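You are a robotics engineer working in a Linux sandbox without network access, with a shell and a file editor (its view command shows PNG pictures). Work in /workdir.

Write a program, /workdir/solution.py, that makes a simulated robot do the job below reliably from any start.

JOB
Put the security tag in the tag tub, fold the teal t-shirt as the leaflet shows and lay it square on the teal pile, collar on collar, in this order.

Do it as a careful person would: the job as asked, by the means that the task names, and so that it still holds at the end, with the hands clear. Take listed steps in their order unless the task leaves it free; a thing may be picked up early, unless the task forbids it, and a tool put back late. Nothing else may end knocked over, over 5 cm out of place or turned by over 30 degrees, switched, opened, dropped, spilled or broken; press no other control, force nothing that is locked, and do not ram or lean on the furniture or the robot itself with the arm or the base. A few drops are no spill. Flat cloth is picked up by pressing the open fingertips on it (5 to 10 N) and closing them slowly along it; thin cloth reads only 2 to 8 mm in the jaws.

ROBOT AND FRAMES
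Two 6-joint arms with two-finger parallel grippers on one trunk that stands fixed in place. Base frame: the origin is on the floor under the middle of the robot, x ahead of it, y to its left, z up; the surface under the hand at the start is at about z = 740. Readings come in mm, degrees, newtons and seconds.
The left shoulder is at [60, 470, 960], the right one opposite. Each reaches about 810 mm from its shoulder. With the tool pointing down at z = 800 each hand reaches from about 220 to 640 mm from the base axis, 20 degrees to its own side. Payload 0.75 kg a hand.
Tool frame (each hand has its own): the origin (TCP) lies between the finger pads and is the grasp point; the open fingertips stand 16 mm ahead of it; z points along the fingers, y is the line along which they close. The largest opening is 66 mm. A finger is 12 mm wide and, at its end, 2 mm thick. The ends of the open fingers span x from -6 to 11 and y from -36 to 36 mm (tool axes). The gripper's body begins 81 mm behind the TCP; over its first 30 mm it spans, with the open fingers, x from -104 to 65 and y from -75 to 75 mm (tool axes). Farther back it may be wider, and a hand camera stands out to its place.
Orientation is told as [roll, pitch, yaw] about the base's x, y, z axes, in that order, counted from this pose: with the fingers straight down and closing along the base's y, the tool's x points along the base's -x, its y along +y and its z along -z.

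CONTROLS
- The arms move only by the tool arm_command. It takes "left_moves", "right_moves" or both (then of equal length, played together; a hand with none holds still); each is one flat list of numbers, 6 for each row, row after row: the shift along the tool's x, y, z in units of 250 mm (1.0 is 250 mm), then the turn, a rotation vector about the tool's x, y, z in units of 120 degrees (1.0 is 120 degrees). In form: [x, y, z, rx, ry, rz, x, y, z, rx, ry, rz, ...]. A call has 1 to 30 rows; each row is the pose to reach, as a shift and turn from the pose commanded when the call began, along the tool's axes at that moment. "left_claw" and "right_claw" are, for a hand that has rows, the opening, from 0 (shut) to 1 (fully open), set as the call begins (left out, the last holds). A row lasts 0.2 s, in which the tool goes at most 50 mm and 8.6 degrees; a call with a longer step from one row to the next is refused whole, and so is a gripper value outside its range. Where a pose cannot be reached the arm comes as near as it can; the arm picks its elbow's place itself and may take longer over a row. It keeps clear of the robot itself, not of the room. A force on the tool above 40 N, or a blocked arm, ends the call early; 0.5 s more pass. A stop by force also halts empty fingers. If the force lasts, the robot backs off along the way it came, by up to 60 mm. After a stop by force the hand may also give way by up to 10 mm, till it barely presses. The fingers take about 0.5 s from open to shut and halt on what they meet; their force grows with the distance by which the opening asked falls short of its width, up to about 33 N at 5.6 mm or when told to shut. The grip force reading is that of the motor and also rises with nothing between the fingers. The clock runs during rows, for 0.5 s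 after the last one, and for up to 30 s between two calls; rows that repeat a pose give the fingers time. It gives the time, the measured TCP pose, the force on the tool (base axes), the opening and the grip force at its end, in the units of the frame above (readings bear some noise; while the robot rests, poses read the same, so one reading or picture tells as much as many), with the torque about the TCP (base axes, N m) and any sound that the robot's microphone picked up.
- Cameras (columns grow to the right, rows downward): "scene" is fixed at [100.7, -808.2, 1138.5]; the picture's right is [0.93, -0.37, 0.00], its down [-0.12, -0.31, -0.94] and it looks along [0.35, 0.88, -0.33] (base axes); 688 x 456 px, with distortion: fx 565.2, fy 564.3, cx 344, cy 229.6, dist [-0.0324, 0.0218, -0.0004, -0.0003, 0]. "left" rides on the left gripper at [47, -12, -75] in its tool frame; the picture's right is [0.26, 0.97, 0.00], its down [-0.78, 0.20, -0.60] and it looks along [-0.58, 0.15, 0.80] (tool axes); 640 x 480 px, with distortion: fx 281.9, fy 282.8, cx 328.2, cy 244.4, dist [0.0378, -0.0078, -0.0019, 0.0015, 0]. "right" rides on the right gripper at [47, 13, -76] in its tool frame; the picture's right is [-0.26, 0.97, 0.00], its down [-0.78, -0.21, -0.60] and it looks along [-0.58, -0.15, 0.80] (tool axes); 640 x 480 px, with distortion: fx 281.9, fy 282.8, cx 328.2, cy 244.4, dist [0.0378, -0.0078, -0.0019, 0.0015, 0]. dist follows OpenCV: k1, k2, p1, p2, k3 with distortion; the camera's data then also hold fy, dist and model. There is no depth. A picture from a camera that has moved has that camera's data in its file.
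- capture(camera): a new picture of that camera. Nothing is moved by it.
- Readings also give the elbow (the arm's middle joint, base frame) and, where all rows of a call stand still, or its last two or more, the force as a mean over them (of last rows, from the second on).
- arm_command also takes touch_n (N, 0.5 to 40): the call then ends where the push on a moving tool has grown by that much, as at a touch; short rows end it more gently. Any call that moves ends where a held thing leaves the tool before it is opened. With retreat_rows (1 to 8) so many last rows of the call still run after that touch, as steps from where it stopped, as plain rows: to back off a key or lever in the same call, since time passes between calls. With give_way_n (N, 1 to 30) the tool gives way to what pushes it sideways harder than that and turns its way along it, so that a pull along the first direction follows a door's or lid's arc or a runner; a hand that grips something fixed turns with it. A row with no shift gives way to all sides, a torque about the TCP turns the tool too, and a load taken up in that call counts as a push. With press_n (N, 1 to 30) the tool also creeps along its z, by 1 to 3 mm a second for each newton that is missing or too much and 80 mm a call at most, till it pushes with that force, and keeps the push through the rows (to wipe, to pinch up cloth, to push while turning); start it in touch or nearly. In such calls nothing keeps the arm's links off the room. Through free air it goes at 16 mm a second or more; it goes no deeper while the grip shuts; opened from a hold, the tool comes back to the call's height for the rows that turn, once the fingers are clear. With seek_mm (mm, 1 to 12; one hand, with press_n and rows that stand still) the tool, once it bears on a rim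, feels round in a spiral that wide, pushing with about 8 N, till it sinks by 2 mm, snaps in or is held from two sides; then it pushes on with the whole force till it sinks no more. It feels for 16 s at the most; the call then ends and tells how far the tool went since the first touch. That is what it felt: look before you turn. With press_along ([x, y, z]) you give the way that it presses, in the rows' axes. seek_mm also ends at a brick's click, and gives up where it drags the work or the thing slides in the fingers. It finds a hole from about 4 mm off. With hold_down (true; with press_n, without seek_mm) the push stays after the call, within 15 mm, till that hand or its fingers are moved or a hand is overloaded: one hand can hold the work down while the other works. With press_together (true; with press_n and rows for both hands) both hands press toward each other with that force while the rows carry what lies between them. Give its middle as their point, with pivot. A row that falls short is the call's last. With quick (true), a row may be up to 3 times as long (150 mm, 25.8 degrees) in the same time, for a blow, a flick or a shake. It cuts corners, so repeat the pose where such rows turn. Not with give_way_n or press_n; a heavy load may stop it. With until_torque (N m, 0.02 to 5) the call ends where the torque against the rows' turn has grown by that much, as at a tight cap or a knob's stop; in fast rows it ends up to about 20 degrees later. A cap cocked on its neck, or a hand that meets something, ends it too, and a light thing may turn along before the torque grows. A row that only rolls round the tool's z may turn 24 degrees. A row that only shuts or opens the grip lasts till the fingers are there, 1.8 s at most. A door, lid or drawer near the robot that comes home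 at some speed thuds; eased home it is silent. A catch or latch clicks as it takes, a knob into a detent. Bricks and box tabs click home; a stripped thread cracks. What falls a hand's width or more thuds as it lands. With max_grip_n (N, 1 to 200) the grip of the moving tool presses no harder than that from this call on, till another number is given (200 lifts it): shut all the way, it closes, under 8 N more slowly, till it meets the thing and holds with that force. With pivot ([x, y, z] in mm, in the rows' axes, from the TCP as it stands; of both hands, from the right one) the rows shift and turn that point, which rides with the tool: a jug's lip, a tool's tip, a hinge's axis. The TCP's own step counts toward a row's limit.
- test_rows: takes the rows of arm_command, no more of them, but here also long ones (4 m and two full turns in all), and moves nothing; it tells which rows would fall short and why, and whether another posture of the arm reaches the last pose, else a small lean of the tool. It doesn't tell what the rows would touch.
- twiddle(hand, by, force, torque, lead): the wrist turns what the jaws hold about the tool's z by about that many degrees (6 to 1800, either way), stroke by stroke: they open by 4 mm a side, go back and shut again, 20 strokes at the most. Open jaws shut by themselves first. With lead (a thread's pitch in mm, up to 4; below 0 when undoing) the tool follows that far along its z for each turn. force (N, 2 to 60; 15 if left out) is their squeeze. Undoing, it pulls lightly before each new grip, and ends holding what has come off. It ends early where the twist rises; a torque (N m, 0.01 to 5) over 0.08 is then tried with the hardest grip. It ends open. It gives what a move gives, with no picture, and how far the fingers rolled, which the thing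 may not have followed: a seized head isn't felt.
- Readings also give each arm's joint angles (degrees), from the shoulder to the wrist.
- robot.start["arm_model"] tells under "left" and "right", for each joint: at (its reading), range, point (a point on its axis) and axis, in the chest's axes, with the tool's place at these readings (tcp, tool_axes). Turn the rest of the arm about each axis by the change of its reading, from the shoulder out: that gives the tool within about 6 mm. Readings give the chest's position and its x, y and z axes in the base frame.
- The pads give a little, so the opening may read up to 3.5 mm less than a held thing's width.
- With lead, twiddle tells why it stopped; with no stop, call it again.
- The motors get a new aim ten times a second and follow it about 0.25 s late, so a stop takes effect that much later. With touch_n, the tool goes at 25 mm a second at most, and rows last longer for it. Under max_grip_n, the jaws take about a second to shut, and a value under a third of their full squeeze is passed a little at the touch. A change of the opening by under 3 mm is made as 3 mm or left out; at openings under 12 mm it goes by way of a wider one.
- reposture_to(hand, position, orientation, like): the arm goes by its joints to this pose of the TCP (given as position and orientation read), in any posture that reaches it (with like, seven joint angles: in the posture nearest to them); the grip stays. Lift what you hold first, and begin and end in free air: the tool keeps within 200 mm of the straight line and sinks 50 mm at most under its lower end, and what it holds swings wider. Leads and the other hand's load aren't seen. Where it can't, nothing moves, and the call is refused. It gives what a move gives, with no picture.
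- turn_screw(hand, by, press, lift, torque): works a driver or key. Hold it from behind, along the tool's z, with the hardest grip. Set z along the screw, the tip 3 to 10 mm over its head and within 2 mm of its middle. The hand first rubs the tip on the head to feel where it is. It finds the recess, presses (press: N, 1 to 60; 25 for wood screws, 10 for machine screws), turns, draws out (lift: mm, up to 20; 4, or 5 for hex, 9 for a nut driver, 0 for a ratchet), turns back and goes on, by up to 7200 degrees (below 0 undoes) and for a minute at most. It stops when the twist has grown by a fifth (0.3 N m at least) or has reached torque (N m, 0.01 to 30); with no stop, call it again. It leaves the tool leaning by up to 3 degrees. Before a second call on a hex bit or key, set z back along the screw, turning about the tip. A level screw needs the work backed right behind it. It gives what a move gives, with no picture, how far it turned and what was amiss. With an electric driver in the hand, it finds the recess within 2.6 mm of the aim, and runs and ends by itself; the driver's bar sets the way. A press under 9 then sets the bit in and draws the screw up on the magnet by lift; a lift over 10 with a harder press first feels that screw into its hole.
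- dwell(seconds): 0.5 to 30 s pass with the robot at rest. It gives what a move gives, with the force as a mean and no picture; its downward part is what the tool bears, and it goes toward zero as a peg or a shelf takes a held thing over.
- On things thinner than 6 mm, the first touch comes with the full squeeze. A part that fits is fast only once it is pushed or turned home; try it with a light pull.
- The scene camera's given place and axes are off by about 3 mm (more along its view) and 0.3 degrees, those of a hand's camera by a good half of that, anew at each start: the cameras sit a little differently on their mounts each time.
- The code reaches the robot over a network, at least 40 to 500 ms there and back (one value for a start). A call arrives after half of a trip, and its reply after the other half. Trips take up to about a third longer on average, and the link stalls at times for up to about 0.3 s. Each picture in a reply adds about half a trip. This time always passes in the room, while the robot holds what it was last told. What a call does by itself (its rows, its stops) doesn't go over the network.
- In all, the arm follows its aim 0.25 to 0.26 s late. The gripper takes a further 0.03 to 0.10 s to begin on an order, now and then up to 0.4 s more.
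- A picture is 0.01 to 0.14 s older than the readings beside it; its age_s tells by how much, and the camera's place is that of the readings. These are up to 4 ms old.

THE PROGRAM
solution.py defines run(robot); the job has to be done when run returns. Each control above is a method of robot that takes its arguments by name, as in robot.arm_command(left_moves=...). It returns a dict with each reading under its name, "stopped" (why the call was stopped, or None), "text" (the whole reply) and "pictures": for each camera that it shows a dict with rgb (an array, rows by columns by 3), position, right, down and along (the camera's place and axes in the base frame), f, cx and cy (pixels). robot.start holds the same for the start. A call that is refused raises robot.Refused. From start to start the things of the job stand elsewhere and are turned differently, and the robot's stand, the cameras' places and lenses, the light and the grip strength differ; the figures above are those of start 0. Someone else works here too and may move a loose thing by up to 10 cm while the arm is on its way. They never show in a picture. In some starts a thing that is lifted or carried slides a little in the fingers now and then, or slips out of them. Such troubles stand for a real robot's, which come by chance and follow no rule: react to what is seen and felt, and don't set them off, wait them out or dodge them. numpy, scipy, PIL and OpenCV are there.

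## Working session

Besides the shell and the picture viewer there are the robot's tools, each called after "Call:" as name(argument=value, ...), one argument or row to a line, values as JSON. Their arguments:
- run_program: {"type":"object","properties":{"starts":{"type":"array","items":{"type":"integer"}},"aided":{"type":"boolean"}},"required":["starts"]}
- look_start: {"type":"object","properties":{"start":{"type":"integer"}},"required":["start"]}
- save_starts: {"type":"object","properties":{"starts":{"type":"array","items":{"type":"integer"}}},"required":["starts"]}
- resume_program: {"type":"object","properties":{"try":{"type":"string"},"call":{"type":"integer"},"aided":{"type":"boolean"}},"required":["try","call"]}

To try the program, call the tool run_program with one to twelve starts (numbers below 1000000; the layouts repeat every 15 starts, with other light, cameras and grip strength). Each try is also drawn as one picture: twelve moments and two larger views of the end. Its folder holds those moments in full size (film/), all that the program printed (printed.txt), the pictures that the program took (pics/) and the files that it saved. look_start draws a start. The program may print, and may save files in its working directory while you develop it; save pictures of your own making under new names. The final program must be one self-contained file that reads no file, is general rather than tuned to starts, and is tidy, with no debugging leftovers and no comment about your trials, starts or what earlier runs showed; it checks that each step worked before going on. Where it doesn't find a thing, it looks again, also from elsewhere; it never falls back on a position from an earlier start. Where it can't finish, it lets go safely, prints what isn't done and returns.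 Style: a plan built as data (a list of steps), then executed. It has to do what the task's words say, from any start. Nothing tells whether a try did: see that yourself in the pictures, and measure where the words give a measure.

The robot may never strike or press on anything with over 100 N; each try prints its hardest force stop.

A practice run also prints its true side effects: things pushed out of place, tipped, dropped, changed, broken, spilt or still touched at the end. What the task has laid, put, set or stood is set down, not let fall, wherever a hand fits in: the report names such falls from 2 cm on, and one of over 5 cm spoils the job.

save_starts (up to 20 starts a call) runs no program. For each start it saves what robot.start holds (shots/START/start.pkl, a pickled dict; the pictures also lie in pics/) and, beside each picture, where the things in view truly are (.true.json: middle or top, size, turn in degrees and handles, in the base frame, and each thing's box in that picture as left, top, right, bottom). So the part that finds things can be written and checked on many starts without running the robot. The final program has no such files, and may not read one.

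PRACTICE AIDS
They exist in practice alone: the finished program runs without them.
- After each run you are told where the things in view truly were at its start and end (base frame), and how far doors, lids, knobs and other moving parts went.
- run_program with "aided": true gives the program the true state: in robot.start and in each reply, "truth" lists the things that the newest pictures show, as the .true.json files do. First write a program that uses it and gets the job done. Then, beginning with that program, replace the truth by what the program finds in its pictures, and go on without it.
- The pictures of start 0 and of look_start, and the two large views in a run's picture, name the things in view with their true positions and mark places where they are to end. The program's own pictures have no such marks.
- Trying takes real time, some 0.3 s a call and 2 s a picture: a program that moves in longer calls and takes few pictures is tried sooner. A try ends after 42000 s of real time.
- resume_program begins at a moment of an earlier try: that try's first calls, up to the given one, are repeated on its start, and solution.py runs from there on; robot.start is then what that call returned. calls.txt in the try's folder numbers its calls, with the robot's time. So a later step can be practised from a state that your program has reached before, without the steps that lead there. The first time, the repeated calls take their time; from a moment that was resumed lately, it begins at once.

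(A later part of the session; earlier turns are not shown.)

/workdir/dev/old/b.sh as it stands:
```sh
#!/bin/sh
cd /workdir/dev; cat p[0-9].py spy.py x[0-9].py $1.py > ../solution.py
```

View /workdir/dev/z.png

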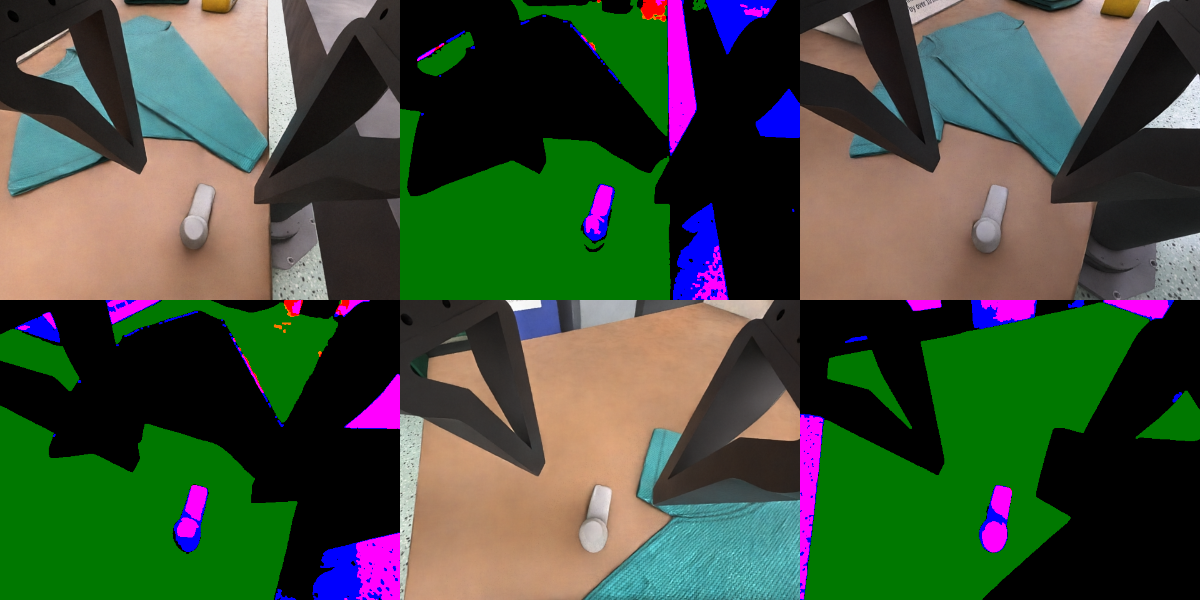

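```bash
cd /workdir/dev; ls; cat b.sh; cat p0.py k.py p1.py p2.py
```

```text
b.sh
ba0.pkl
ba0.py
ba1.py
c1.py
c2.py
c3.pkl
c3.py
c4.py
camerr.py
col.py
e1.py
e10.py
e11.py
e12.py
e13.py
e14.py
e2.py
e3.py
e4.py
e5.py
e6.py
e7.py
e8.py
e9.py
fake.py
geo.py
k.py
k1.npy
k1.py
k2.py
kin.py
lag.py
lag2.py
lib0.py
m0.png
m1.png
m2.png
m3.png
m4.png
mont.py
o.py
o2.py
o3.py
off.py
old
p0.py
p1.py
p2.py
p3.py
p4.py
p5.py
p6.py
p7.py
p8.py
q1.py
q2.py
q3.py
q4.py
q5.py
r1.py
r2.py
r3.py
r4.py
r5.py
r6.py
r7.py
s1.py
s10.py
s2.py
s3.py
s4.py
s5.py
s6.py
s7.py
s8.py
s9.py
seg.py
sheet.py
spy.py
t1.py
t20.py
t21.py
t22.py
t23.py
things.pkl
tpl.py
tr.py
u1.py
u2.py
y.png
z.png
z.py
#!/bin/sh
cd /workdir/dev; cat p0.py k.py p[1-9].py spy.py $1.py > ../solution.py
"""Puts the security tag in its tub, folds the teal t-shirt and lays it on the teal pile."""
from collections import namedtuple

import cv2
import numpy as np
from scipy.linalg import block_diag

SIDES = ("left", "right")
TABLE = 740.0


class Trouble(Exception):
    """A step did not work."""


def require(condition, complaint):
    if not condition:
        raise Trouble(complaint)
KNOBS = {}
def K(name, default): return KNOBS.get(name, default)


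# ---------------------------------------------------------------- geometry

def rotation(vector):
    """Matrix of a rotation vector given in degrees."""
    return cv2.Rodrigues(np.radians(np.asarray(vector, float)))[0]


def rotation_vector(matrix):
    return np.degrees(cv2.Rodrigues(matrix)[0].ravel())


def about_y(angle):
    return rotation([0, angle, 0])


def about_z(angle):
    return rotation([0, 0, angle])


def heading(angle):
    return np.array([np.cos(np.radians(angle)), np.sin(np.radians(angle))])


def bearing(vector):
    return np.degrees(np.arctan2(vector[1], vector[0]))


def wrap(angle, middle=0.0, period=360.0):
    """The equivalent of an angle that is nearest to middle."""
    return (angle - middle + period / 2) % period - period / 2 + middle


def placed(points, pose):
    """Points of a thing's own frame, with the thing at pose (x, y, turn)."""
    points = np.array(points, float)
    points[..., :2] = points[..., :2] @ about_z(pose[2])[:2, :2].T + pose[:2]
    return points


def within(points, pose):
    """Points of the table, in the frame of a thing at pose."""
    return (np.asarray(points)[..., :2] - pose[:2]) @ about_z(pose[2])[:2, :2]


def distance(a, b):
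    return np.linalg.norm(np.asarray(a)[..., :2] - np.asarray(b)[:2], axis=-1)


# ---------------------------------------------------------------- arms

DOWN = np.diag([-1.0, 1.0, -1.0])
UPPER_ARM, FOREARM, HAND, FINGERTIP, OPENING = 305.9, 300.0, 200.0, 16.0, 66.0
JOINT_FRICTION = np.array([0.2, 0.5, 0.5, 0.1, 0.15, 0.27])  # degrees that each joint trails by


def way(xy, z, yaw, lean=(0.0, 0.0)):
    """A waypoint: fingertips, yaw, and the degrees that the fingers lean toward x and y."""
    return np.array([xy[0], xy[1], z, yaw, lean[0], lean[1]], float)


def raised(point, by):
    return point + [0, 0, by, 0, 0, 0]


def above(stop, by):
    return {side: raised(point, by) for side, point in stop.items()}


class Arm:
    """Kinematics of one arm, and what has been learnt about its errors."""

    def __init__(self, side, reading):
        self.side = side
        self.shoulder = np.array([60.0, 470.0 if side == "left" else -470.0, 960.0])
        self.offsets = np.zeros(6)  # true joint angles less those read
        self.play = np.zeros(6)  # from -1 to 1: the way that each joint last moved
        self.trim = np.zeros(6)  # shift and turn added to every command
        self.command = self.read(reading)
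        self.aim = self.waypoint(reading)
        self.angles = self.joints(*self.command)

    def read(self, reading):
        roll, pitch, yaw = reading[self.side + "_orientation"]
        axes = about_z(yaw) @ about_y(pitch) @ rotation([roll, 0, 0]) @ DOWN
        return np.array(reading[self.side + "_position"], float), axes

    def joints(self, position, axes):
        wrist = position - HAND * axes[:, 2] - self.shoulder
        span = np.linalg.norm(wrist)
        slope = np.arctan2(np.hypot(*wrist[:2]), wrist[2])
        corner = [np.arccos(min(1.0, (a * a + span * span - b * b) / (2 * a * span)))
                  for a, b in ((UPPER_ARM, FOREARM), (FOREARM, UPPER_ARM))]
        upper, fore = np.degrees([slope - corner[0], slope + corner[1]])
        m = (about_z(bearing(wrist)) @ about_y(fore)).T @ axes
        return np.array([bearing(wrist), upper, fore - upper, bearing(m[:2, 2]),
                         np.degrees(np.arccos(np.clip(m[2, 2], -1, 1))), bearing([-m[2, 0], m[2, 1]])])

    def pose(self, q):
        upper = about_z(q[0]) @ about_y(q[1])
        fore = upper @ about_y(q[2])
        axes = fore @ about_z(q[3]) @ about_y(q[4]) @ about_z(q[5])
        return self.shoulder + UPPER_ARM * upper[:, 2] + FOREARM * fore[:, 2] + HAND * axes[:, 2], axes

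    def waypoint(self, reading):
        """Where the fingertips truly are."""
        position, axes = self.pose(self.joints(*self.read(reading)) + self.offsets)
        fingers = axes[:, 2]
        lean = heading(bearing(fingers)) * np.degrees(np.arccos(np.clip(-fingers[2], -1, 1)))
        upright = rotation([-lean[1], lean[0], 0]) @ axes
        tip = position + FINGERTIP * fingers
        yaw = wrap(bearing(-upright[:2, 0]), bearing(tip - self.shoulder))
        return way(tip, tip[2], yaw, lean)

    def angles_at(self, point):
        """Joint readings that put the fingertips at a waypoint."""
        axes = rotation([point[5], -point[4], 0]) @ about_z(point[3]) @ DOWN
        return self.joints(point[:3] - FINGERTIP * axes[:, 2], axes) - self.offsets

    def offsets_prior(self):
        """Inverse covariance of the offsets: they turn the hand by degrees, yet shift it by little."""
        q = self.angles_at(way((400, self.shoulder[1] / 2), TABLE + 40, 0))
        shifts = np.array([self.pose(q + change)[0] - self.pose(q)[0] for change in np.eye(6)])
        return np.diag(np.array([1.0, 0.7, 0.7, 2.5, 2.0, 2.5]) ** -2) + shifts @ shifts.T / 2.5 ** 2

    def reaches(self, point):
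        q = self.angles_at(point)
        return q[1] < 78 and q[2] > 24 and q[4] < 122

    def within_reach(self, point, direction=None):
        """The waypoint with the least lean added, outward if not told, that the arm needs."""
        if self.reaches(point):
            return point
        if direction is None:
            direction = bearing(point[:3] - self.shoulder)
        lean = np.r_[0, 0, 0, 0, heading(direction)]
        enough = next((t for t in range(6, 61, 6) if self.reaches(point + t * lean)), None)
        if enough is None:
            raise Trouble(f"the {self.side} hand cannot reach {point[:3].round()}")
        for step in (3.0, 1.5, 0.75, 0.4):
            if self.reaches(point + (enough - step) * lean):
                enough -= step
        return point + enough * lean

    def leaning(self, point, direction, wanted):
        """The waypoint leaning toward a bearing by as much of wanted as keeps the wrist from straightening."""
        step = np.r_[0, 0, 0, 0, heading(direction)]
        for _ in range(int(wanted)):
            q = self.angles_at(point + step)
            if q[4] < 22 or abs(q[3]) > 80 or abs(q[5]) > 165:
                break
            point = point + step
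        return point

    def lead(self, point):
        """The pose to command next so that the arm, for all its friction, gets to a waypoint."""
        q = self.angles_at(self.within_reach(point))
        self.play = np.clip(self.play + (q - self.angles) / 0.15, -1, 1)
        self.angles, self.aim = q, point
        position, axes = self.pose(q + JOINT_FRICTION * self.play)
        return position + self.trim[:3], rotation(self.trim[3:]) @ axes

    def rows(self, poses):
        """The poses as rows of one call."""
        position, axes = self.command
        return [float(value) for p, a in poses
                for value in np.r_[axes.T @ (p - position) / 250, rotation_vector(axes.T @ a) / 120]]

    def miss(self, reading):
        """Shift and turn from where the hand rests to where it should."""
        (position, axes), (wanted, wanted_axes) = self.read(reading), self.pose(self.angles)
        return np.r_[wanted - position, rotation_vector(wanted_axes @ axes.T)]

    def resume(self, reading):
        """Takes the place where a call left the hand as the one that was commanded."""
        self.angles = self.joints(*self.read(reading))
        self.command = self.lead(self.waypoint(reading))


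class Hands:
    """Moves both arms through waypoints."""

    def __init__(self, robot):
        self.robot = robot
        self.reading = dict(robot.start)
        self.arms = {side: Arm(side, robot.start) for side in SIDES}

    def aim(self, side):
        return self.arms[side].aim.copy()

    def width(self, side):
        return self.reading[side + "_grip_width"]

    def send(self, paths, opening=None, **options):
        for side, poses in paths.items():
            options[side + "_moves"] = self.arms[side].rows(poses)
            if opening is not None:
                options[side + "_claw"] = (opening[side] if isinstance(opening, dict) else opening) / OPENING
        reply = self.robot.arm_command(**options)
        self.reading.update(reply)
        for side, poses in paths.items():
            self.arms[side].command = poses[-1]
        cut_short = reply["stopped"] or ("out of reach" in reply["text"] and "a pose is out of reach")
        if cut_short:
            for side in paths:
                self.arms[side].resume(reply)
            raise Trouble(f"a move ended early: {cut_short}")

    def follow(self, routes, step=42.0, eased=False, **options):
        """Plays routes of equally many waypoints together, in rows of at most step mm.

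        Eased, the hands take a second to start and to stop, so that hanging cloth does not swing.
        """
        legs = np.array([[self.arms[side].aim, *points] for side, points in routes.items()])
        change = np.diff(legs, axis=1)
        cuts = np.maximum(np.linalg.norm(change[..., :3], axis=2) / (2 if eased else 5),
                          np.linalg.norm(change[..., 3:], axis=2)).max(axis=0)
        fine = [legs[:, leg] + share * change[:, leg]
                for leg, count in enumerate(cuts) for share in np.linspace(0, 1, int(count) + 2)[1:]]
        poses = [[self.arms[side].lead(point) for side, point in zip(routes, points)] for points in fine]
        rows = [[self.arms[side].command for side in routes]]
        for done, (now, after) in enumerate(zip(poses, poses[1:])):
            limit = min(step, np.sqrt(0.8 * step * min(done, len(poses) - done))) if eased else step
            if any(np.linalg.norm(p - q) > limit or np.linalg.norm(rotation_vector(a.T @ b)) > 8
                   for (p, a), (q, b) in zip(rows[-1], after)):
                rows.append(now)
        rows.append(poses[-1])
        for first in range(1, len(rows), 30):
            self.send(dict(zip(routes, zip(*rows[first:first + 30]))), **options)

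    def go(self, *stops, **options):
        """Moves through stops, each of which gives a waypoint for the same hands."""
        self.follow({side: [stop[side] for stop in stops] for side in stops[0]}, **options)

    def stay(self, sides, rows=1, **options):
        self.send({side: [self.arms[side].command] * rows for side in sides}, **options)

    def settle(self, sides):
        """In free air: adds what the hands miss their aims by to the commands that follow."""
        for side in sides:
            self.arms[side].trim += self.arms[side].miss(self.reading)


# ---------------------------------------------------------------- seeing

class View:
    """One picture, sorted into the colours of the table and of the things on it."""

    def __init__(self, picture, mount, arm=None, reading=None):
        self.mount, self.arm = mount, arm
        self.position = np.array(picture["position"], float)
        self.axes = np.array([picture["right"], picture["down"], picture["along"]], float).T
        self.matrix = np.array([[picture["f"], 0, picture["cx"]], [0, picture["fy"], picture["cy"]], [0, 0, 1]])
        self.distortion = np.array(picture["dist"], float)
        self.angles = arm.joints(*arm.read(reading)) if arm else None
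        self.found = {}
        image = np.log(cv2.GaussianBlur(picture["rgb"].astype(np.float32), (0, 0), 0.8) + 6)
        red, green, blue = np.moveaxis(image, 2, 0)
        brown = (red - green > 0.08) & (red - green < 0.45) & (green - blue > 0) & (green - blue < 0.45) & (red > 4.5)
        brown &= np.abs(red - 2 * green + blue) < 0.2
        red, green, blue = np.moveaxis(image - (np.median(image[brown], axis=0) if brown.any() else 0), 2, 0)
        cool, yellow = (green + blue) / 2 - red, green - blue
        self.levels = {"teal": cool, "yellow": yellow, "white": cool}
        masks = {"table": (np.abs(cool) < 0.16) & (np.abs(yellow) < 0.17) & (green > -0.75),
                 "teal": (cool > 0.6) & (yellow < 0) & (yellow > -0.5) & (green > -0.8),
                 "yellow": (yellow > 0.35) & (green - red > -0.15) & (green - red < 0.25) & (green > -0.6),
                 "white": (cool > 0.19) & (cool < 0.6) & (yellow < -0.08) & (green > -0.5),
                 "pale": (cool > 0.15) & (cool < 0.6) & (green > 0.15),
                 "orange": (cool < -0.1) & (red > 0)}
        self.masks = {name: cv2.morphologyEx(mask.astype(np.uint8), cv2.MORPH_OPEN, np.ones((3, 3)))
                      for name, mask in masks.items()}

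    def frame(self):
        """The camera's place and axes, corrected by the calibration."""
        position, axes = self.position + self.axes @ self.mount[:3], self.axes @ rotation(self.mount[3:])
        if self.arm is None:
            return position, axes
        (read, read_axes), (true, true_axes) = self.arm.pose(self.angles), self.arm.pose(self.angles + self.arm.offsets)
        turn = true_axes @ read_axes.T
        return true + turn @ (position - read), turn @ axes

    def sample(self, name, points):
        """A colour's mask at points of the room; 0 outside the picture."""
        position, axes = self.frame()
        x, y, z = np.moveaxis((points - position) @ axes, -1, 0)
        x, y = x / np.maximum(z, 1), y / np.maximum(z, 1)
        square = np.minimum(x * x + y * y, 3)
        k1, k2, p1, p2, _ = self.distortion
        scale = 1 + k1 * square + k2 * square ** 2
        column = self.matrix[0, 0] * (x * scale + 2 * p1 * x * y + p2 * (square + 2 * x * x)) + self.matrix[0, 2]
        row = self.matrix[1, 1] * (y * scale + 2 * p2 * x * y + p1 * (square + 2 * y * y)) + self.matrix[1, 2]
        return pick(self.masks[name], np.stack([column, row], -1)).astype(np.float32)

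    def edges(self, colour):
        """Where a colour borders on what it lies on: rays (x/z, y/z) and outward directions."""
        if colour not in self.found:
            mask, level = self.masks[colour], self.levels[colour]
            contours = cv2.findContours(mask, cv2.RETR_LIST, cv2.CHAIN_APPROX_NONE)[0]
            spots = np.vstack([c[::4, 0] for c in contours if len(c) > 16] + [[[0, 0]]])
            soft = cv2.GaussianBlur(mask.astype(np.float32), (0, 0), 2.0)
            outward = -np.stack([cv2.Sobel(soft, cv2.CV_32F, *d)[spots[:, 1], spots[:, 0]] for d in ((1, 0), (0, 1))], 1)
            outward /= np.linalg.norm(outward, axis=1, keepdims=True) + 1e-9
            across = spots[:, None] + outward[:, None] * np.arange(-2.5, 6.6, 0.5)[:, None]
            ground = self.masks["table"] | self.masks["teal"] & ~mask
            clean = (pick(mask, across[:, :1]) * pick(ground, across[:, -3:])).all(axis=1)
            profile = pick(np.exp(-level), across, cv2.INTER_LINEAR)
            inside = np.clip((profile - profile[:, -1:]) / (profile[:, :1] - profile[:, -1:] + 1e-6), 0, 1)
            pixels = spots + outward * (inside.sum(axis=1, keepdims=True) / 2 - 2.75)
            rays = cv2.undistortPoints(pixels[:, None], self.matrix, self.distortion)[:, 0]
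            self.found[colour] = rays[clean], outward[clean]
        return self.found[colour]


def pick(image, pixels, mode=cv2.INTER_NEAREST):
    pixels = np.clip(pixels, -9, 9999).astype(np.float32)
    return cv2.remap(image, pixels[..., 0], pixels[..., 1], mode)


class Shape:
    """A thing's model: flat outline or convex solid, at a pose that the pictures refine."""

    def __init__(self, colour, points, pose, solid=True, play=()):
        """play: (shifts of the points for one unit, likely units) for each way the shape may vary."""
        self.colour, self.base, self.solid = colour, np.array(points, float), solid
        self.modes = np.array([mode for mode, _ in play]).reshape(len(play), *self.base.shape)
        self.values = np.r_[pose, np.zeros(len(play))]
        self.spread = np.r_[60.0, 60.0, 25.0, [spread for _, spread in play]]
        self.support = 0.0

    @property
    def pose(self):
        return self.values[:3]

    def own_points(self):
        return self.base + np.tensordot(self.values[3:], self.modes, 1)

    def points(self):
        return placed(self.own_points(), self.pose)

    def match(self, view, limit):
        """Pairs a view's edges with sides of the silhouette: rays, ends of the sides, and noise."""
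        position, axes = view.frame()
        seen = (self.points() - position) @ axes
        ahead = np.flatnonzero(seen[:, 2] > 15)
        flat = seen[:, :2] / np.maximum(seen[:, 2:], 15)
        if self.solid and len(ahead) > 2:
            first = ahead[cv2.convexHull(flat[ahead].astype(np.float32), clockwise=True, returnPoints=False).ravel()]
            second = np.roll(first, -1)
        else:
            first = ahead[np.isin((ahead + 1) % len(seen), ahead)]
            second = (first + 1) % len(seen)
        rays, outward = view.edges(self.colour)
        if not len(first) or not len(rays):
            return rays[:0], first[:0], second[:0], np.zeros(0)
        side = flat[second] - flat[first]
        length = np.linalg.norm(side, axis=1) + 1e-9
        to = rays[:, None] - flat[first]
        share = np.clip((to * side).sum(axis=2) / length ** 2, 0, 1)
        depth = 1 / ((1 - share) / seen[first, 2] + share / seen[second, 2])
        gap = np.linalg.norm(to - share[..., None] * side, axis=2) * depth
        gap[outward @ (side[:, ::-1] * [-1, 1]).T < 0.7 * length] = np.inf
        index, nearest = np.arange(len(rays)), gap.argmin(axis=1)
        keep = gap[index, nearest] < limit
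        noise = np.hypot(0.7 / view.matrix[0, 0], 1.5 / depth[index, nearest])
        return rays[keep], first[nearest][keep], second[nearest][keep], noise[keep]


def fit(shapes, views, calibration=(), limits=(45, 30, 20, 12, 8, 6, 5)):
    """Fits shapes, and the given calibration values, to the edges in the views.

    calibration lists (array, inverse covariance about zero); the arrays are changed in place.
    """
    blocks = [(shape.values, np.diag(shape.spread ** -2)) for shape in shapes] + list(calibration)
    prior = block_diag(*[matrix for _, matrix in blocks])
    expected = np.concatenate([np.r_[shape.pose, np.zeros(len(shape.modes))] for shape in shapes]
                              + [np.zeros(len(array)) for array, _ in calibration])

    def errors(pairs):
        frames = {view: view.frame() for view in views}
        points = {shape: shape.points() for shape in shapes}
        found = []
        for (shape, view), (rays, first, second, noise) in pairs.items():
            seen = (points[shape] - frames[view][0]) @ frames[view][1]
            plane = np.cross(seen[first], seen[second])
            found.append(((plane[:, :2] * rays).sum(axis=1) + plane[:, 2]) / np.hypot(*plane[:, :2].T) / noise)
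        return np.concatenate(found)

    for limit in limits:
        pairs = {(shape, view): shape.match(view, limit) for shape in shapes for view in views}
        error, slopes = errors(pairs), []
        for array, _ in blocks:
            for k in range(len(array)):
                array[k] += 0.01
                slopes.append((errors(pairs) - error) / 0.01)
                array[k] -= 0.01
        slopes, now, change = np.array(slopes).T, np.concatenate([a for a, _ in blocks]), np.zeros(len(prior))
        for _ in range(4):
            weighted = slopes.T * 0.15 / ((limit / 5) ** 2 + (error + slopes @ change) ** 2)
            change = np.linalg.solve(weighted @ slopes + prior, prior @ (expected - now) - weighted @ error)
        for array, _ in blocks:
            array += change[:len(array)]
            change = change[len(array):]
    for shape in shapes:
        shape.support = sum(len(shape.match(view, limits[-1])[0]) for view in views)


CELL = 4.0
MAP_CORNER = np.array([120.0, -760.0])
MAP = np.stack(np.meshgrid(np.arange(120, 860, CELL), np.arange(-760, 760, CELL)), -1)


def evidence(views, colour, z):
    """A map of the table at height z: near 1 where the views show a colour, near -1 where they don't."""
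    points = np.dstack([MAP, np.full(MAP.shape[:2], z)])
    present = sum(view.sample(colour, points) for view in views)
    absent = sum(view.sample(name, points) for view in views for name in ("table", "teal") if name != colour)
    return (present - absent) / (present + absent + 0.5)


def footprint(points, margin=0.0, corner=MAP_CORNER, size=MAP.shape[:2], solid=False):
    """The cells of a map that an outline covers."""
    cells = np.zeros(size, np.uint8)
    outline = np.round((np.asarray(points)[:, :2] - corner) / CELL * 16).astype(np.int32)
    outline = cv2.convexHull(outline) if solid else outline
    cv2.fillPoly(cells, [outline], 1, shift=4)
    if margin:
        cv2.polylines(cells, [outline], True, 1, int(2 * margin / CELL), shift=4)
    return cells.astype(np.float32)


def search(chart, points, turns, solid):
    """The pose at which an outline best fits a map, and how well the part in view fits: 1 at best."""
    half = int(distance(points, (0, 0)).max() / CELL) + 9

    def mean(image, cells):
        return cv2.filter2D(image, -1, cells / cells.sum(), borderType=cv2.BORDER_CONSTANT)

    best = -np.inf, None, None, None
    for turn in turns:
        inner, near, outer = (footprint(placed(points, [0, 0, turn]), margin, -half * CELL, (2 * half + 1,) * 2, solid)
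                              for margin in (0, 10, 26))
        inside, around = mean(chart, inner), -mean(chart, outer - near)
        _, score, _, (column, row) = cv2.minMaxLoc(inside + around + np.minimum(inside, around))
        if score > best[0]:
            best = score, (row, column), turn, (inner, outer - near)
    _, spot, turn, parts = best
    quality = [sign * mean(chart, part)[spot] / (mean(np.abs(chart), part)[spot] + 0.03)
               for sign, part in zip((1, -1), parts)]
    return np.r_[MAP[spot], turn], min(quality)


def rounded_box(length, width, radius, levels):
    """Points on a box with round corners; levels lists (z, inset)."""
    return np.array([[*(np.sign(heading(corner + 45)) * (np.array([length, width]) / 2 - radius - inset)
                        + radius * heading(corner + turn)), z]
                     for z, inset in levels for corner in (0, 90, 180, 270) for turn in (0, 45, 90)])


def find(views, colour, points, z, turns, mask=1.0, solid=True, least=0.6):
    """The shape of a thing that the views show, or None."""
    pose, quality = search(evidence(views, colour, z) * mask, points, turns, solid)
    note('   find', colour, len(points), pose, round(quality, 2))  #DEV
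    return Shape(colour, points, pose, solid) if quality > least else None


def area(views, colour, points):
    """How much of a colour the best of the views shows inside a flat outline, in square mm."""
    cells = np.dstack([MAP, np.full(MAP.shape[:2], points[0, 2])])
    return max((view.sample(colour, cells) * footprint(points)).sum() for view in views) * CELL ** 2


FINE_MAP = np.stack(np.meshgrid(np.arange(140, 780, CELL / 2), np.arange(-640, 700, CELL / 2)), -1)


def silhouette(views, z, other=None):
    """The outline of the largest teal patch at height z, leaving out what another shape covers."""
    points = np.dstack([FINE_MAP, np.full(FINE_MAP.shape[:2], z)])
    votes = 0
    for view in views:
        teal = view.sample("teal", points)
        if other is not None:
            eye, corners = view.frame()[0], other.points()
            shadow = eye[:2] + (corners[:, :2] - eye[:2]) * (eye[2] - z) / (eye[2] - corners[:, 2:])
            teal *= 1 - footprint((shadow - FINE_MAP[0, 0]) * 2, 24, 0, FINE_MAP.shape[:2], True)
        votes = votes + teal - view.sample("table", points)
    cells = (cv2.GaussianBlur(votes, (0, 0), 1.0) > 0.3).astype(np.uint8)
    cells = cv2.morphologyEx(cells, cv2.MORPH_CLOSE, np.ones((5, 5)))
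    contours = cv2.findContours(cells, cv2.RETR_EXTERNAL, cv2.CHAIN_APPROX_NONE)[0]
    require(contours, "the shirt is not in view")
    return FINE_MAP[0, 0] + CELL / 2 * max(contours, key=cv2.contourArea)[:, 0]


def farthest(points, direction):
    reach = points @ heading(direction)
    return points[reach > reach.max() - 2].mean(axis=0)


def extent(points, axis, sign, low, high):
    """How far an outline reaches one way along an axis, between two values of the other axis."""
    lanes = [sign * points[np.abs(points[:, 1 - axis] - lane) <= 2, axis] for lane in np.arange(low, high, 4.0)]
    ends = [lane.max() for lane in lanes if len(lane)]
    require(ends, "a part of the shirt is not where it should be")
    return np.median(ends)


def oblong(outline, turn):
    """Pose, length, and widths at the back and the front of a roughly oblong outline."""
    for _ in range(3):
        points = within(outline, [0, 0, turn])
        low, high = np.percentile(points, [3, 97], axis=0)
        middle, half = (low + high) / 2, (high - low) / 2
        front, back = (extent(points - middle, 0, sign, -0.7 * half[1], 0.7 * half[1]) for sign in (1, -1))
        left, right = np.array([[extent(points - middle, 1, sign, start, start + half[0] / 2)
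                                 for start in (-0.8 * half[0], 0.2 * half[0])] for sign in (1, -1)])
        centre = (left - right) / 2
        place = placed(middle + [(front - back) / 2, centre.mean()], [0, 0, turn])
        turn += bearing([half[0], centre[1] - centre[0]])
    return np.r_[place, turn], front + back, left + right
```

```bash
cd /workdir/dev; cat p3.py p4.py p5.py
```

```text
# ---------------------------------------------------------------- the things

# The shirt's own frame: x toward the collar, the origin midway between the tips of the sleeves.
# It comes face up, with the hem thrown slantwise over the chest.
RUMPLED = [(-87, 204, 742), (-73, 167, 742), (-125, 168, 743), (-180, 169, 744), (-248, 213, 746), (-276, 171, 750),
           (-232, 88, 750), (-190, 6, 750), (-146, -80, 750), (-101, -163, 749), (-76, -167, 742), (-87, -204, 742),
           (1, -262, 742), (37, -207, 742), (68, -151, 742), (109, -52, 742), (100, -35, 742), (95, 0, 742),
           (100, 35, 742), (109, 52, 742), (68, 151, 742), (37, 207, 742), (1, 262, 742)]
RUMPLED_HEM, RUMPLED_TOP, HEM_CORNER = RUMPLED[1:8], RUMPLED[14:], (-248, 213)
# Face down: the side that lies open, and the whole outline with the other side folded in.
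OPEN_SIDE = [(100, -35, 742), (95, 0, 742), (100, 35, 742), (109, 52, 742), (68, 151, 742), (37, 207, 742),
             (1, 262, 742), (-87, 204, 742), (-74, 167, 742), (-200, 168, 742), (-335, 168, 742), (-335, 40, 742)]
HALF_FOLDED = OPEN_SIDE + [(-335, -88, 746), (94, -88, 746), (109, -52, 742)]
PILE = np.array([(x, side * y, z) for side in (1, -1) for x, y, z in [
    (-117, 0, 746), (-114, 62, 746), (-106, 83, 746), (20, 91, 746), (90, 93, 746), (112, 53, 746),
    (-111, 0, 795), (-108, 60, 795), (-102, 84, 795), (20, 92, 795), (87, 90, 795), (98, 53, 795)]], float)
PILE_WITH_SHIRT = np.vstack([PILE, rounded_box(220, 186, 12, [(818, 0)])])
PILE_TOP, PILE_LENGTH, PILE_WIDTH = 802.0, 229.0, 189.0
TUB = rounded_box(131, 81, 8, [(741, 3), (780, 0)])
TAG = np.vstack([rounded_box(60, 22, 6, [(741, 0), (750, 0)]),
                 rounded_box(24, 24, 11, [(752, 0), (763, 4)]) + [18, 0, 0]])

Folded = namedtuple("Folded", "pose length widths outline")


class Cell:
    """The robot, and what it knows of the table."""

    def __init__(self, robot):
        self.robot = robot
        self.hands = Hands(robot)
        self.arms = self.hands.arms
        self.mounts = {camera: np.zeros(6) for camera in (*SIDES, "scene")}
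        self.overview = self.take_in(robot.start)  # the views of the whole table
        self.views = []  # the views that the next step goes by
        self.shirt = self.folded = self.pile = self.tub = None
        self.home = None  # where the pile belongs, once it has been moved
        self.laid = False  # whether the shirt has been put on the pile
        self.retries = 0  # of the step in hand

    def take_in(self, reply):
        return [View(picture, self.mounts[camera], self.arms.get(camera), self.hands.reading)
                for camera, picture in reply["pictures"].items()]

    def look(self, *cameras):
        return [view for camera in cameras for view in self.take_in(self.robot.capture(camera=camera))]

    def look_from(self, posts):
        self.hands.go(posts, opening=OPENING)
        return self.look(*posts)

    def calibration(self):
        mount = np.diag(np.array([1.5, 1.5, 1.5, 0.15, 0.15, 0.15]) ** -2)
        return ([(arm.offsets, arm.offsets_prior()) for arm in self.arms.values()]
                + [(values, mount if camera in SIDES else mount / 3) for camera, values in self.mounts.items()])

    def off_pile(self):
        return 1 - footprint(self.pile.points(), 40, solid=True)


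LOOKOUTS = [{"left": way((260, 200), 1115, 0), "right": way((260, -260), 1115, 0)},
            {"left": way((400, 330), 1100, -80), "right": way((400, -330), 1100, 80)},
            {"left": way((400, 200), 1080, 40), "right": way((400, -200), 1080, -40)},
            {"left": way((280, 430), 1080, 0, (-12, 0)), "right": way((280, -60), 1080, 0, (-12, 0))}]


def survey(cell):
    for posts in LOOKOUTS[2:] if cell.retries else LOOKOUTS[:2]:
        cell.overview += cell.look_from(posts)


def see_things(cell):
    """Finds shirt, pile and tub, and with them the errors of the arms and cameras."""
    views = cell.overview
    cell.shirt = find(views, "teal", RUMPLED, 744, range(-180, 180, 5), solid=False)
    require(cell.shirt, "the shirt is not to be seen")
    fit([cell.shirt], views, cell.calibration(), (70, 50, 35, 25, 15, 10))
    cell.pile = find(views, "teal", PILE, 780, range(-45, 46, 6), 1 - footprint(cell.shirt.points(), 20))
    require(cell.pile, "the pile is not to be seen")
    cell.tub = find(views, "yellow", TUB, 760, range(-90, 90, 10))
    require(cell.tub, "the tub is not to be seen")
    fit([cell.shirt, cell.pile, cell.tub], views, cell.calibration(), (25, 15, 10, 7, 5))
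    note('   things', cell.shirt.pose, cell.pile.pose, cell.tub.pose)  #DEV


# ---------------------------------------------------------------- the tag

def find_tag(views, mask=1.0):
    found = find(views, "white", TAG, 750, range(-90, 90, 15), mask)
    if found is None:
        return None
    both_ways = [Shape("white", TAG, found.pose + [0, 0, turn]) for turn in (0, 180)]
    for shape in both_ways:
        fit([shape], views, limits=(12, 8, 5, 4, 1.5))
    return max(both_ways, key=lambda shape: shape.support)


def locate_tag(cell):
    """The tag's pose; looks from one place after another till it shows."""
    mask = 1 - footprint(cell.tub.points(), 12, solid=True)
    tag = None if cell.retries else find_tag(cell.overview, mask)
    views = []
    for posts in LOOKOUTS:
        if tag is None:
            views += cell.look_from(posts)
            tag = find_tag(views, mask)
    require(tag, "the tag is not to be seen")
    return tag.pose


def free_spot(cell):
    """A bare place on the table that both hands reach."""
    bare = evidence(cell.overview, "teal", TABLE + 2) < -0.5
    room = cv2.distanceTransform(bare.astype(np.uint8), cv2.DIST_L2, 5) * CELL
    for arm in cell.arms.values():
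        room[distance(MAP, arm.shoulder) > 580] = 0
    room[MAP[..., 0] < 280] = 0
    return MAP.reshape(-1, 2)[room.argmax()]


def off_trunk(xy, z, yaw):
    """A waypoint that leans enough to keep the gripper's body off the robot's trunk."""
    return way(xy, z, yaw, (-max(0, 280 - xy[0]) / 3, 0))


def take_tag(cell, side, pose):
    """Looks closely at the tag and grips it across; gives the waypoint of the grip."""
    hands = cell.hands
    yaw = wrap(pose[2], -30 if side == "left" else 20, 180)
    hands.go({side: off_trunk(pose, TABLE + 170, yaw)}, {side: off_trunk(pose, TABLE + 90, yaw)}, opening=OPENING)
    views = cell.look(side)
    tag = find_tag(views, footprint([pose, pose], 150))
    require(tag, "the tag is no longer where it was")
    on_cloth = area(views, "teal", placed(rounded_box(70, 50, 8, [(745, 0)]), tag.pose)) > 700
    grip = off_trunk(placed([12 if on_cloth else 3, 0], tag.pose), TABLE + (12 if on_cloth else 4),
                     wrap(tag.pose[2], yaw, 180))
    grip[2] += 16 * abs(np.sin(np.radians(grip[4:] @ heading(grip[3] + 90))))
    note('   tag', tag.pose, tag.support, on_cloth, grip)  #DEV
    hands.go({side: raised(grip, 70)}, {side: raised(grip, 35)}, opening=46)
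    hands.settle([side])
    hands.go({side: grip}, step=20)
    hands.stay([side], opening=0)
    require(8 < hands.width(side) < 34, "the fingers missed the tag")
    return grip


def set_tag_down(cell, side, goal):
    hands = cell.hands
    hands.settle([side])
    hands.go({side: goal}, step=20)
    hands.stay([side], opening=hands.width(side) + 9)
    hands.go({side: raised(goal, 90)})


def look_at_tub(cell):
    views = cell.look_from({"right": way((max(cell.tub.pose[0] - 30, 250), cell.tub.pose[1]), 960, 0, (-15, 0))})
    tub = find(views, "yellow", TUB, 760, range(-90, 90, 10))
    if tub is None:
        tub = find(cell.look_from(LOOKOUTS[0]) + cell.look("scene"), "yellow", TUB, 760, range(-90, 90, 10))
    require(tub, "the tub is not to be seen")
    fit([tub], views, limits=(15, 10, 7, 5))
    note('   tub', tub.pose, tub.support)  #DEV
    cell.tub = tub
    return views


def move_tag(cell):
    """Carries the tag low to the tub, by way of a spot on the table if only the left hand reaches it."""
    hands = cell.hands
    pose = locate_tag(cell)
    if distance(pose, cell.arms["right"].shoulder) > 590:
        hands.go({"right": LOOKOUTS[1]["right"]})
        grip = take_tag(cell, "left", pose)
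        goal = way(free_spot(cell), grip[2] + 1, 0)
        hands.go({"left": raised(grip, 32)}, {"left": raised(goal, 32)})
        set_tag_down(cell, "left", goal)
        pose = goal[[0, 1, 3]]
    hands.go({"left": LOOKOUTS[1]["left"]})
    look_at_tub(cell)
    grip = take_tag(cell, "right", pose)
    across = wrap(cell.tub.pose[2] + 90, 0, 180)
    goal = off_trunk(cell.tub.pose, grip[2] + 6, across - np.copysign(40, across))
    hands.go({"right": raised(grip, 50)}, {"right": raised(goal, 45)})
    set_tag_down(cell, "right", goal)


def see_tag_in_tub(cell):
    views = look_at_tub(cell)
    floor = placed(rounded_box(112, 62, 8, [(754, 0)]), cell.tub.pose)
    note('   in tub', area(views, "pale", floor), area(views, "white", floor), area(views, "yellow", floor)); tag('tub')  #DEV
    require(area(views, "pale", floor) > 200, "the tag is not in the tub")


# ---------------------------------------------------------------- handling cloth

def level_grip(arm, xy, z, axis, near_yaw=None):
    """A waypoint at which the fingers close along a bearing, with both tips at one height."""
    outward = bearing(xy[:2] - arm.shoulder[:2])
    yaw = wrap(axis - 90, outward if near_yaw is None else near_yaw, 180)
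    try:
        point = arm.within_reach(way(xy, z - 14, yaw), wrap(yaw, outward, 180))
    except Trouble:
        point = arm.within_reach(way(xy, z - 14, yaw))
    return raised(point, 14 + 6 * np.sin(np.radians(np.linalg.norm(point[4:]))))


def straddle(arm, edge, inward, opening, near_yaw, outside=7):
    """A grip with one finger on the cloth and the other just outside its edge."""
    return level_grip(arm, edge[:2] + (opening / 2 - outside) * heading(inward), TABLE + 2, inward, near_yaw)


def firm(cell, spots):
    """The aims that press the fingertips on spots with about 10 N; an arm is softer the farther it reaches."""
    return {side: raised(point, -np.clip(2 + (distance(point, cell.arms[side].shoulder) - 300) / 35, 3, 12))
            for side, point in spots.items()}


def press_on(cell, spots, opening):
    hands = cell.hands
    hands.go(above(spots, 65), above(spots, 20), opening=opening)
    hands.settle(spots)
    hands.go(firm(cell, spots), step=12)
    sunk = {side: point[2] - cell.arms[side].waypoint(hands.reading)[2] for side, point in spots.items()}
    if max(sunk.values()) > 3:
        for side in spots:
            cell.arms[side].trim[2] -= np.clip(sunk[side], 0, 5)
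        hands.go(firm(cell, spots), step=12)


def pinch(cell, grips, opening, lift):
    """Pinches cloth up; gives the waypoints at which the fingers began to close."""
    hands = cell.hands
    press_on(cell, grips, opening)
    pressed = {side: cell.arms[side].waypoint(hands.reading) for side in grips}
    peek(cell, 'before', *(grips if K('peek', 0) else ()))  #DEV
    hands.stay(grips, opening=0)
    hands.go(above(grips, lift), step=20)
    require(min(map(hands.width, grips)) > 0.8, "the fingers missed the cloth")
    return pressed


def drag(cell, spots, start, goal, z, axis):
    """Slides the shirt from one pose to another under open fingers, set on spots of its own frame."""
    def stop(share, yaws):
        pose = start + share * (goal - start)
        return {side: level_grip(cell.arms[side], placed(spot, pose), z, pose[2] + axis, yaws.get(side))
                for side, spot in spots.items()}

    yaws = {side: point[3] for side, point in stop(0.5, {}).items()}
    first, *path = [stop(share, yaws) for share in np.linspace(0, 1, 7)]
    cell.hands.go(above(first, 150))
    press_on(cell, first, OPENING)
    cell.hands.go(*[firm(cell, spots) for spots in path], step=16)
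    cell.hands.go(above(path[-1], 80), step=25)


def stroke_out(cell, strokes, length, opening=20):
    """Lets go of cloth and strokes the pinched part flat; strokes gives each hand's bearing and height."""
    hands = cell.hands
    hands.stay(strokes, opening=opening)
    hands.go(*[{side: np.r_[hands.aim(side)[:2] + far * heading(toward), z + up, hands.aim(side)[3:]]
                for side, (toward, z) in strokes.items()}
               for far, up in ((14, 0), (length, 0), (length + 5, 70))], step=15)


def gable(start, end):
    """Waypoints that fold cloth over while it hangs straight down from the fingers."""
    points = []
    for share, height in ((0.12, 0.3), (0.44, 0.95), (0.56, 1), (0.9, 0.28)):
        points.append(start + share * (end - start))
        points[-1][2] = max(TABLE + 4 + 0.46 * height * distance(start, end), end[2] + 3 if share > 0.5 else 0)
    return points + [end]
```

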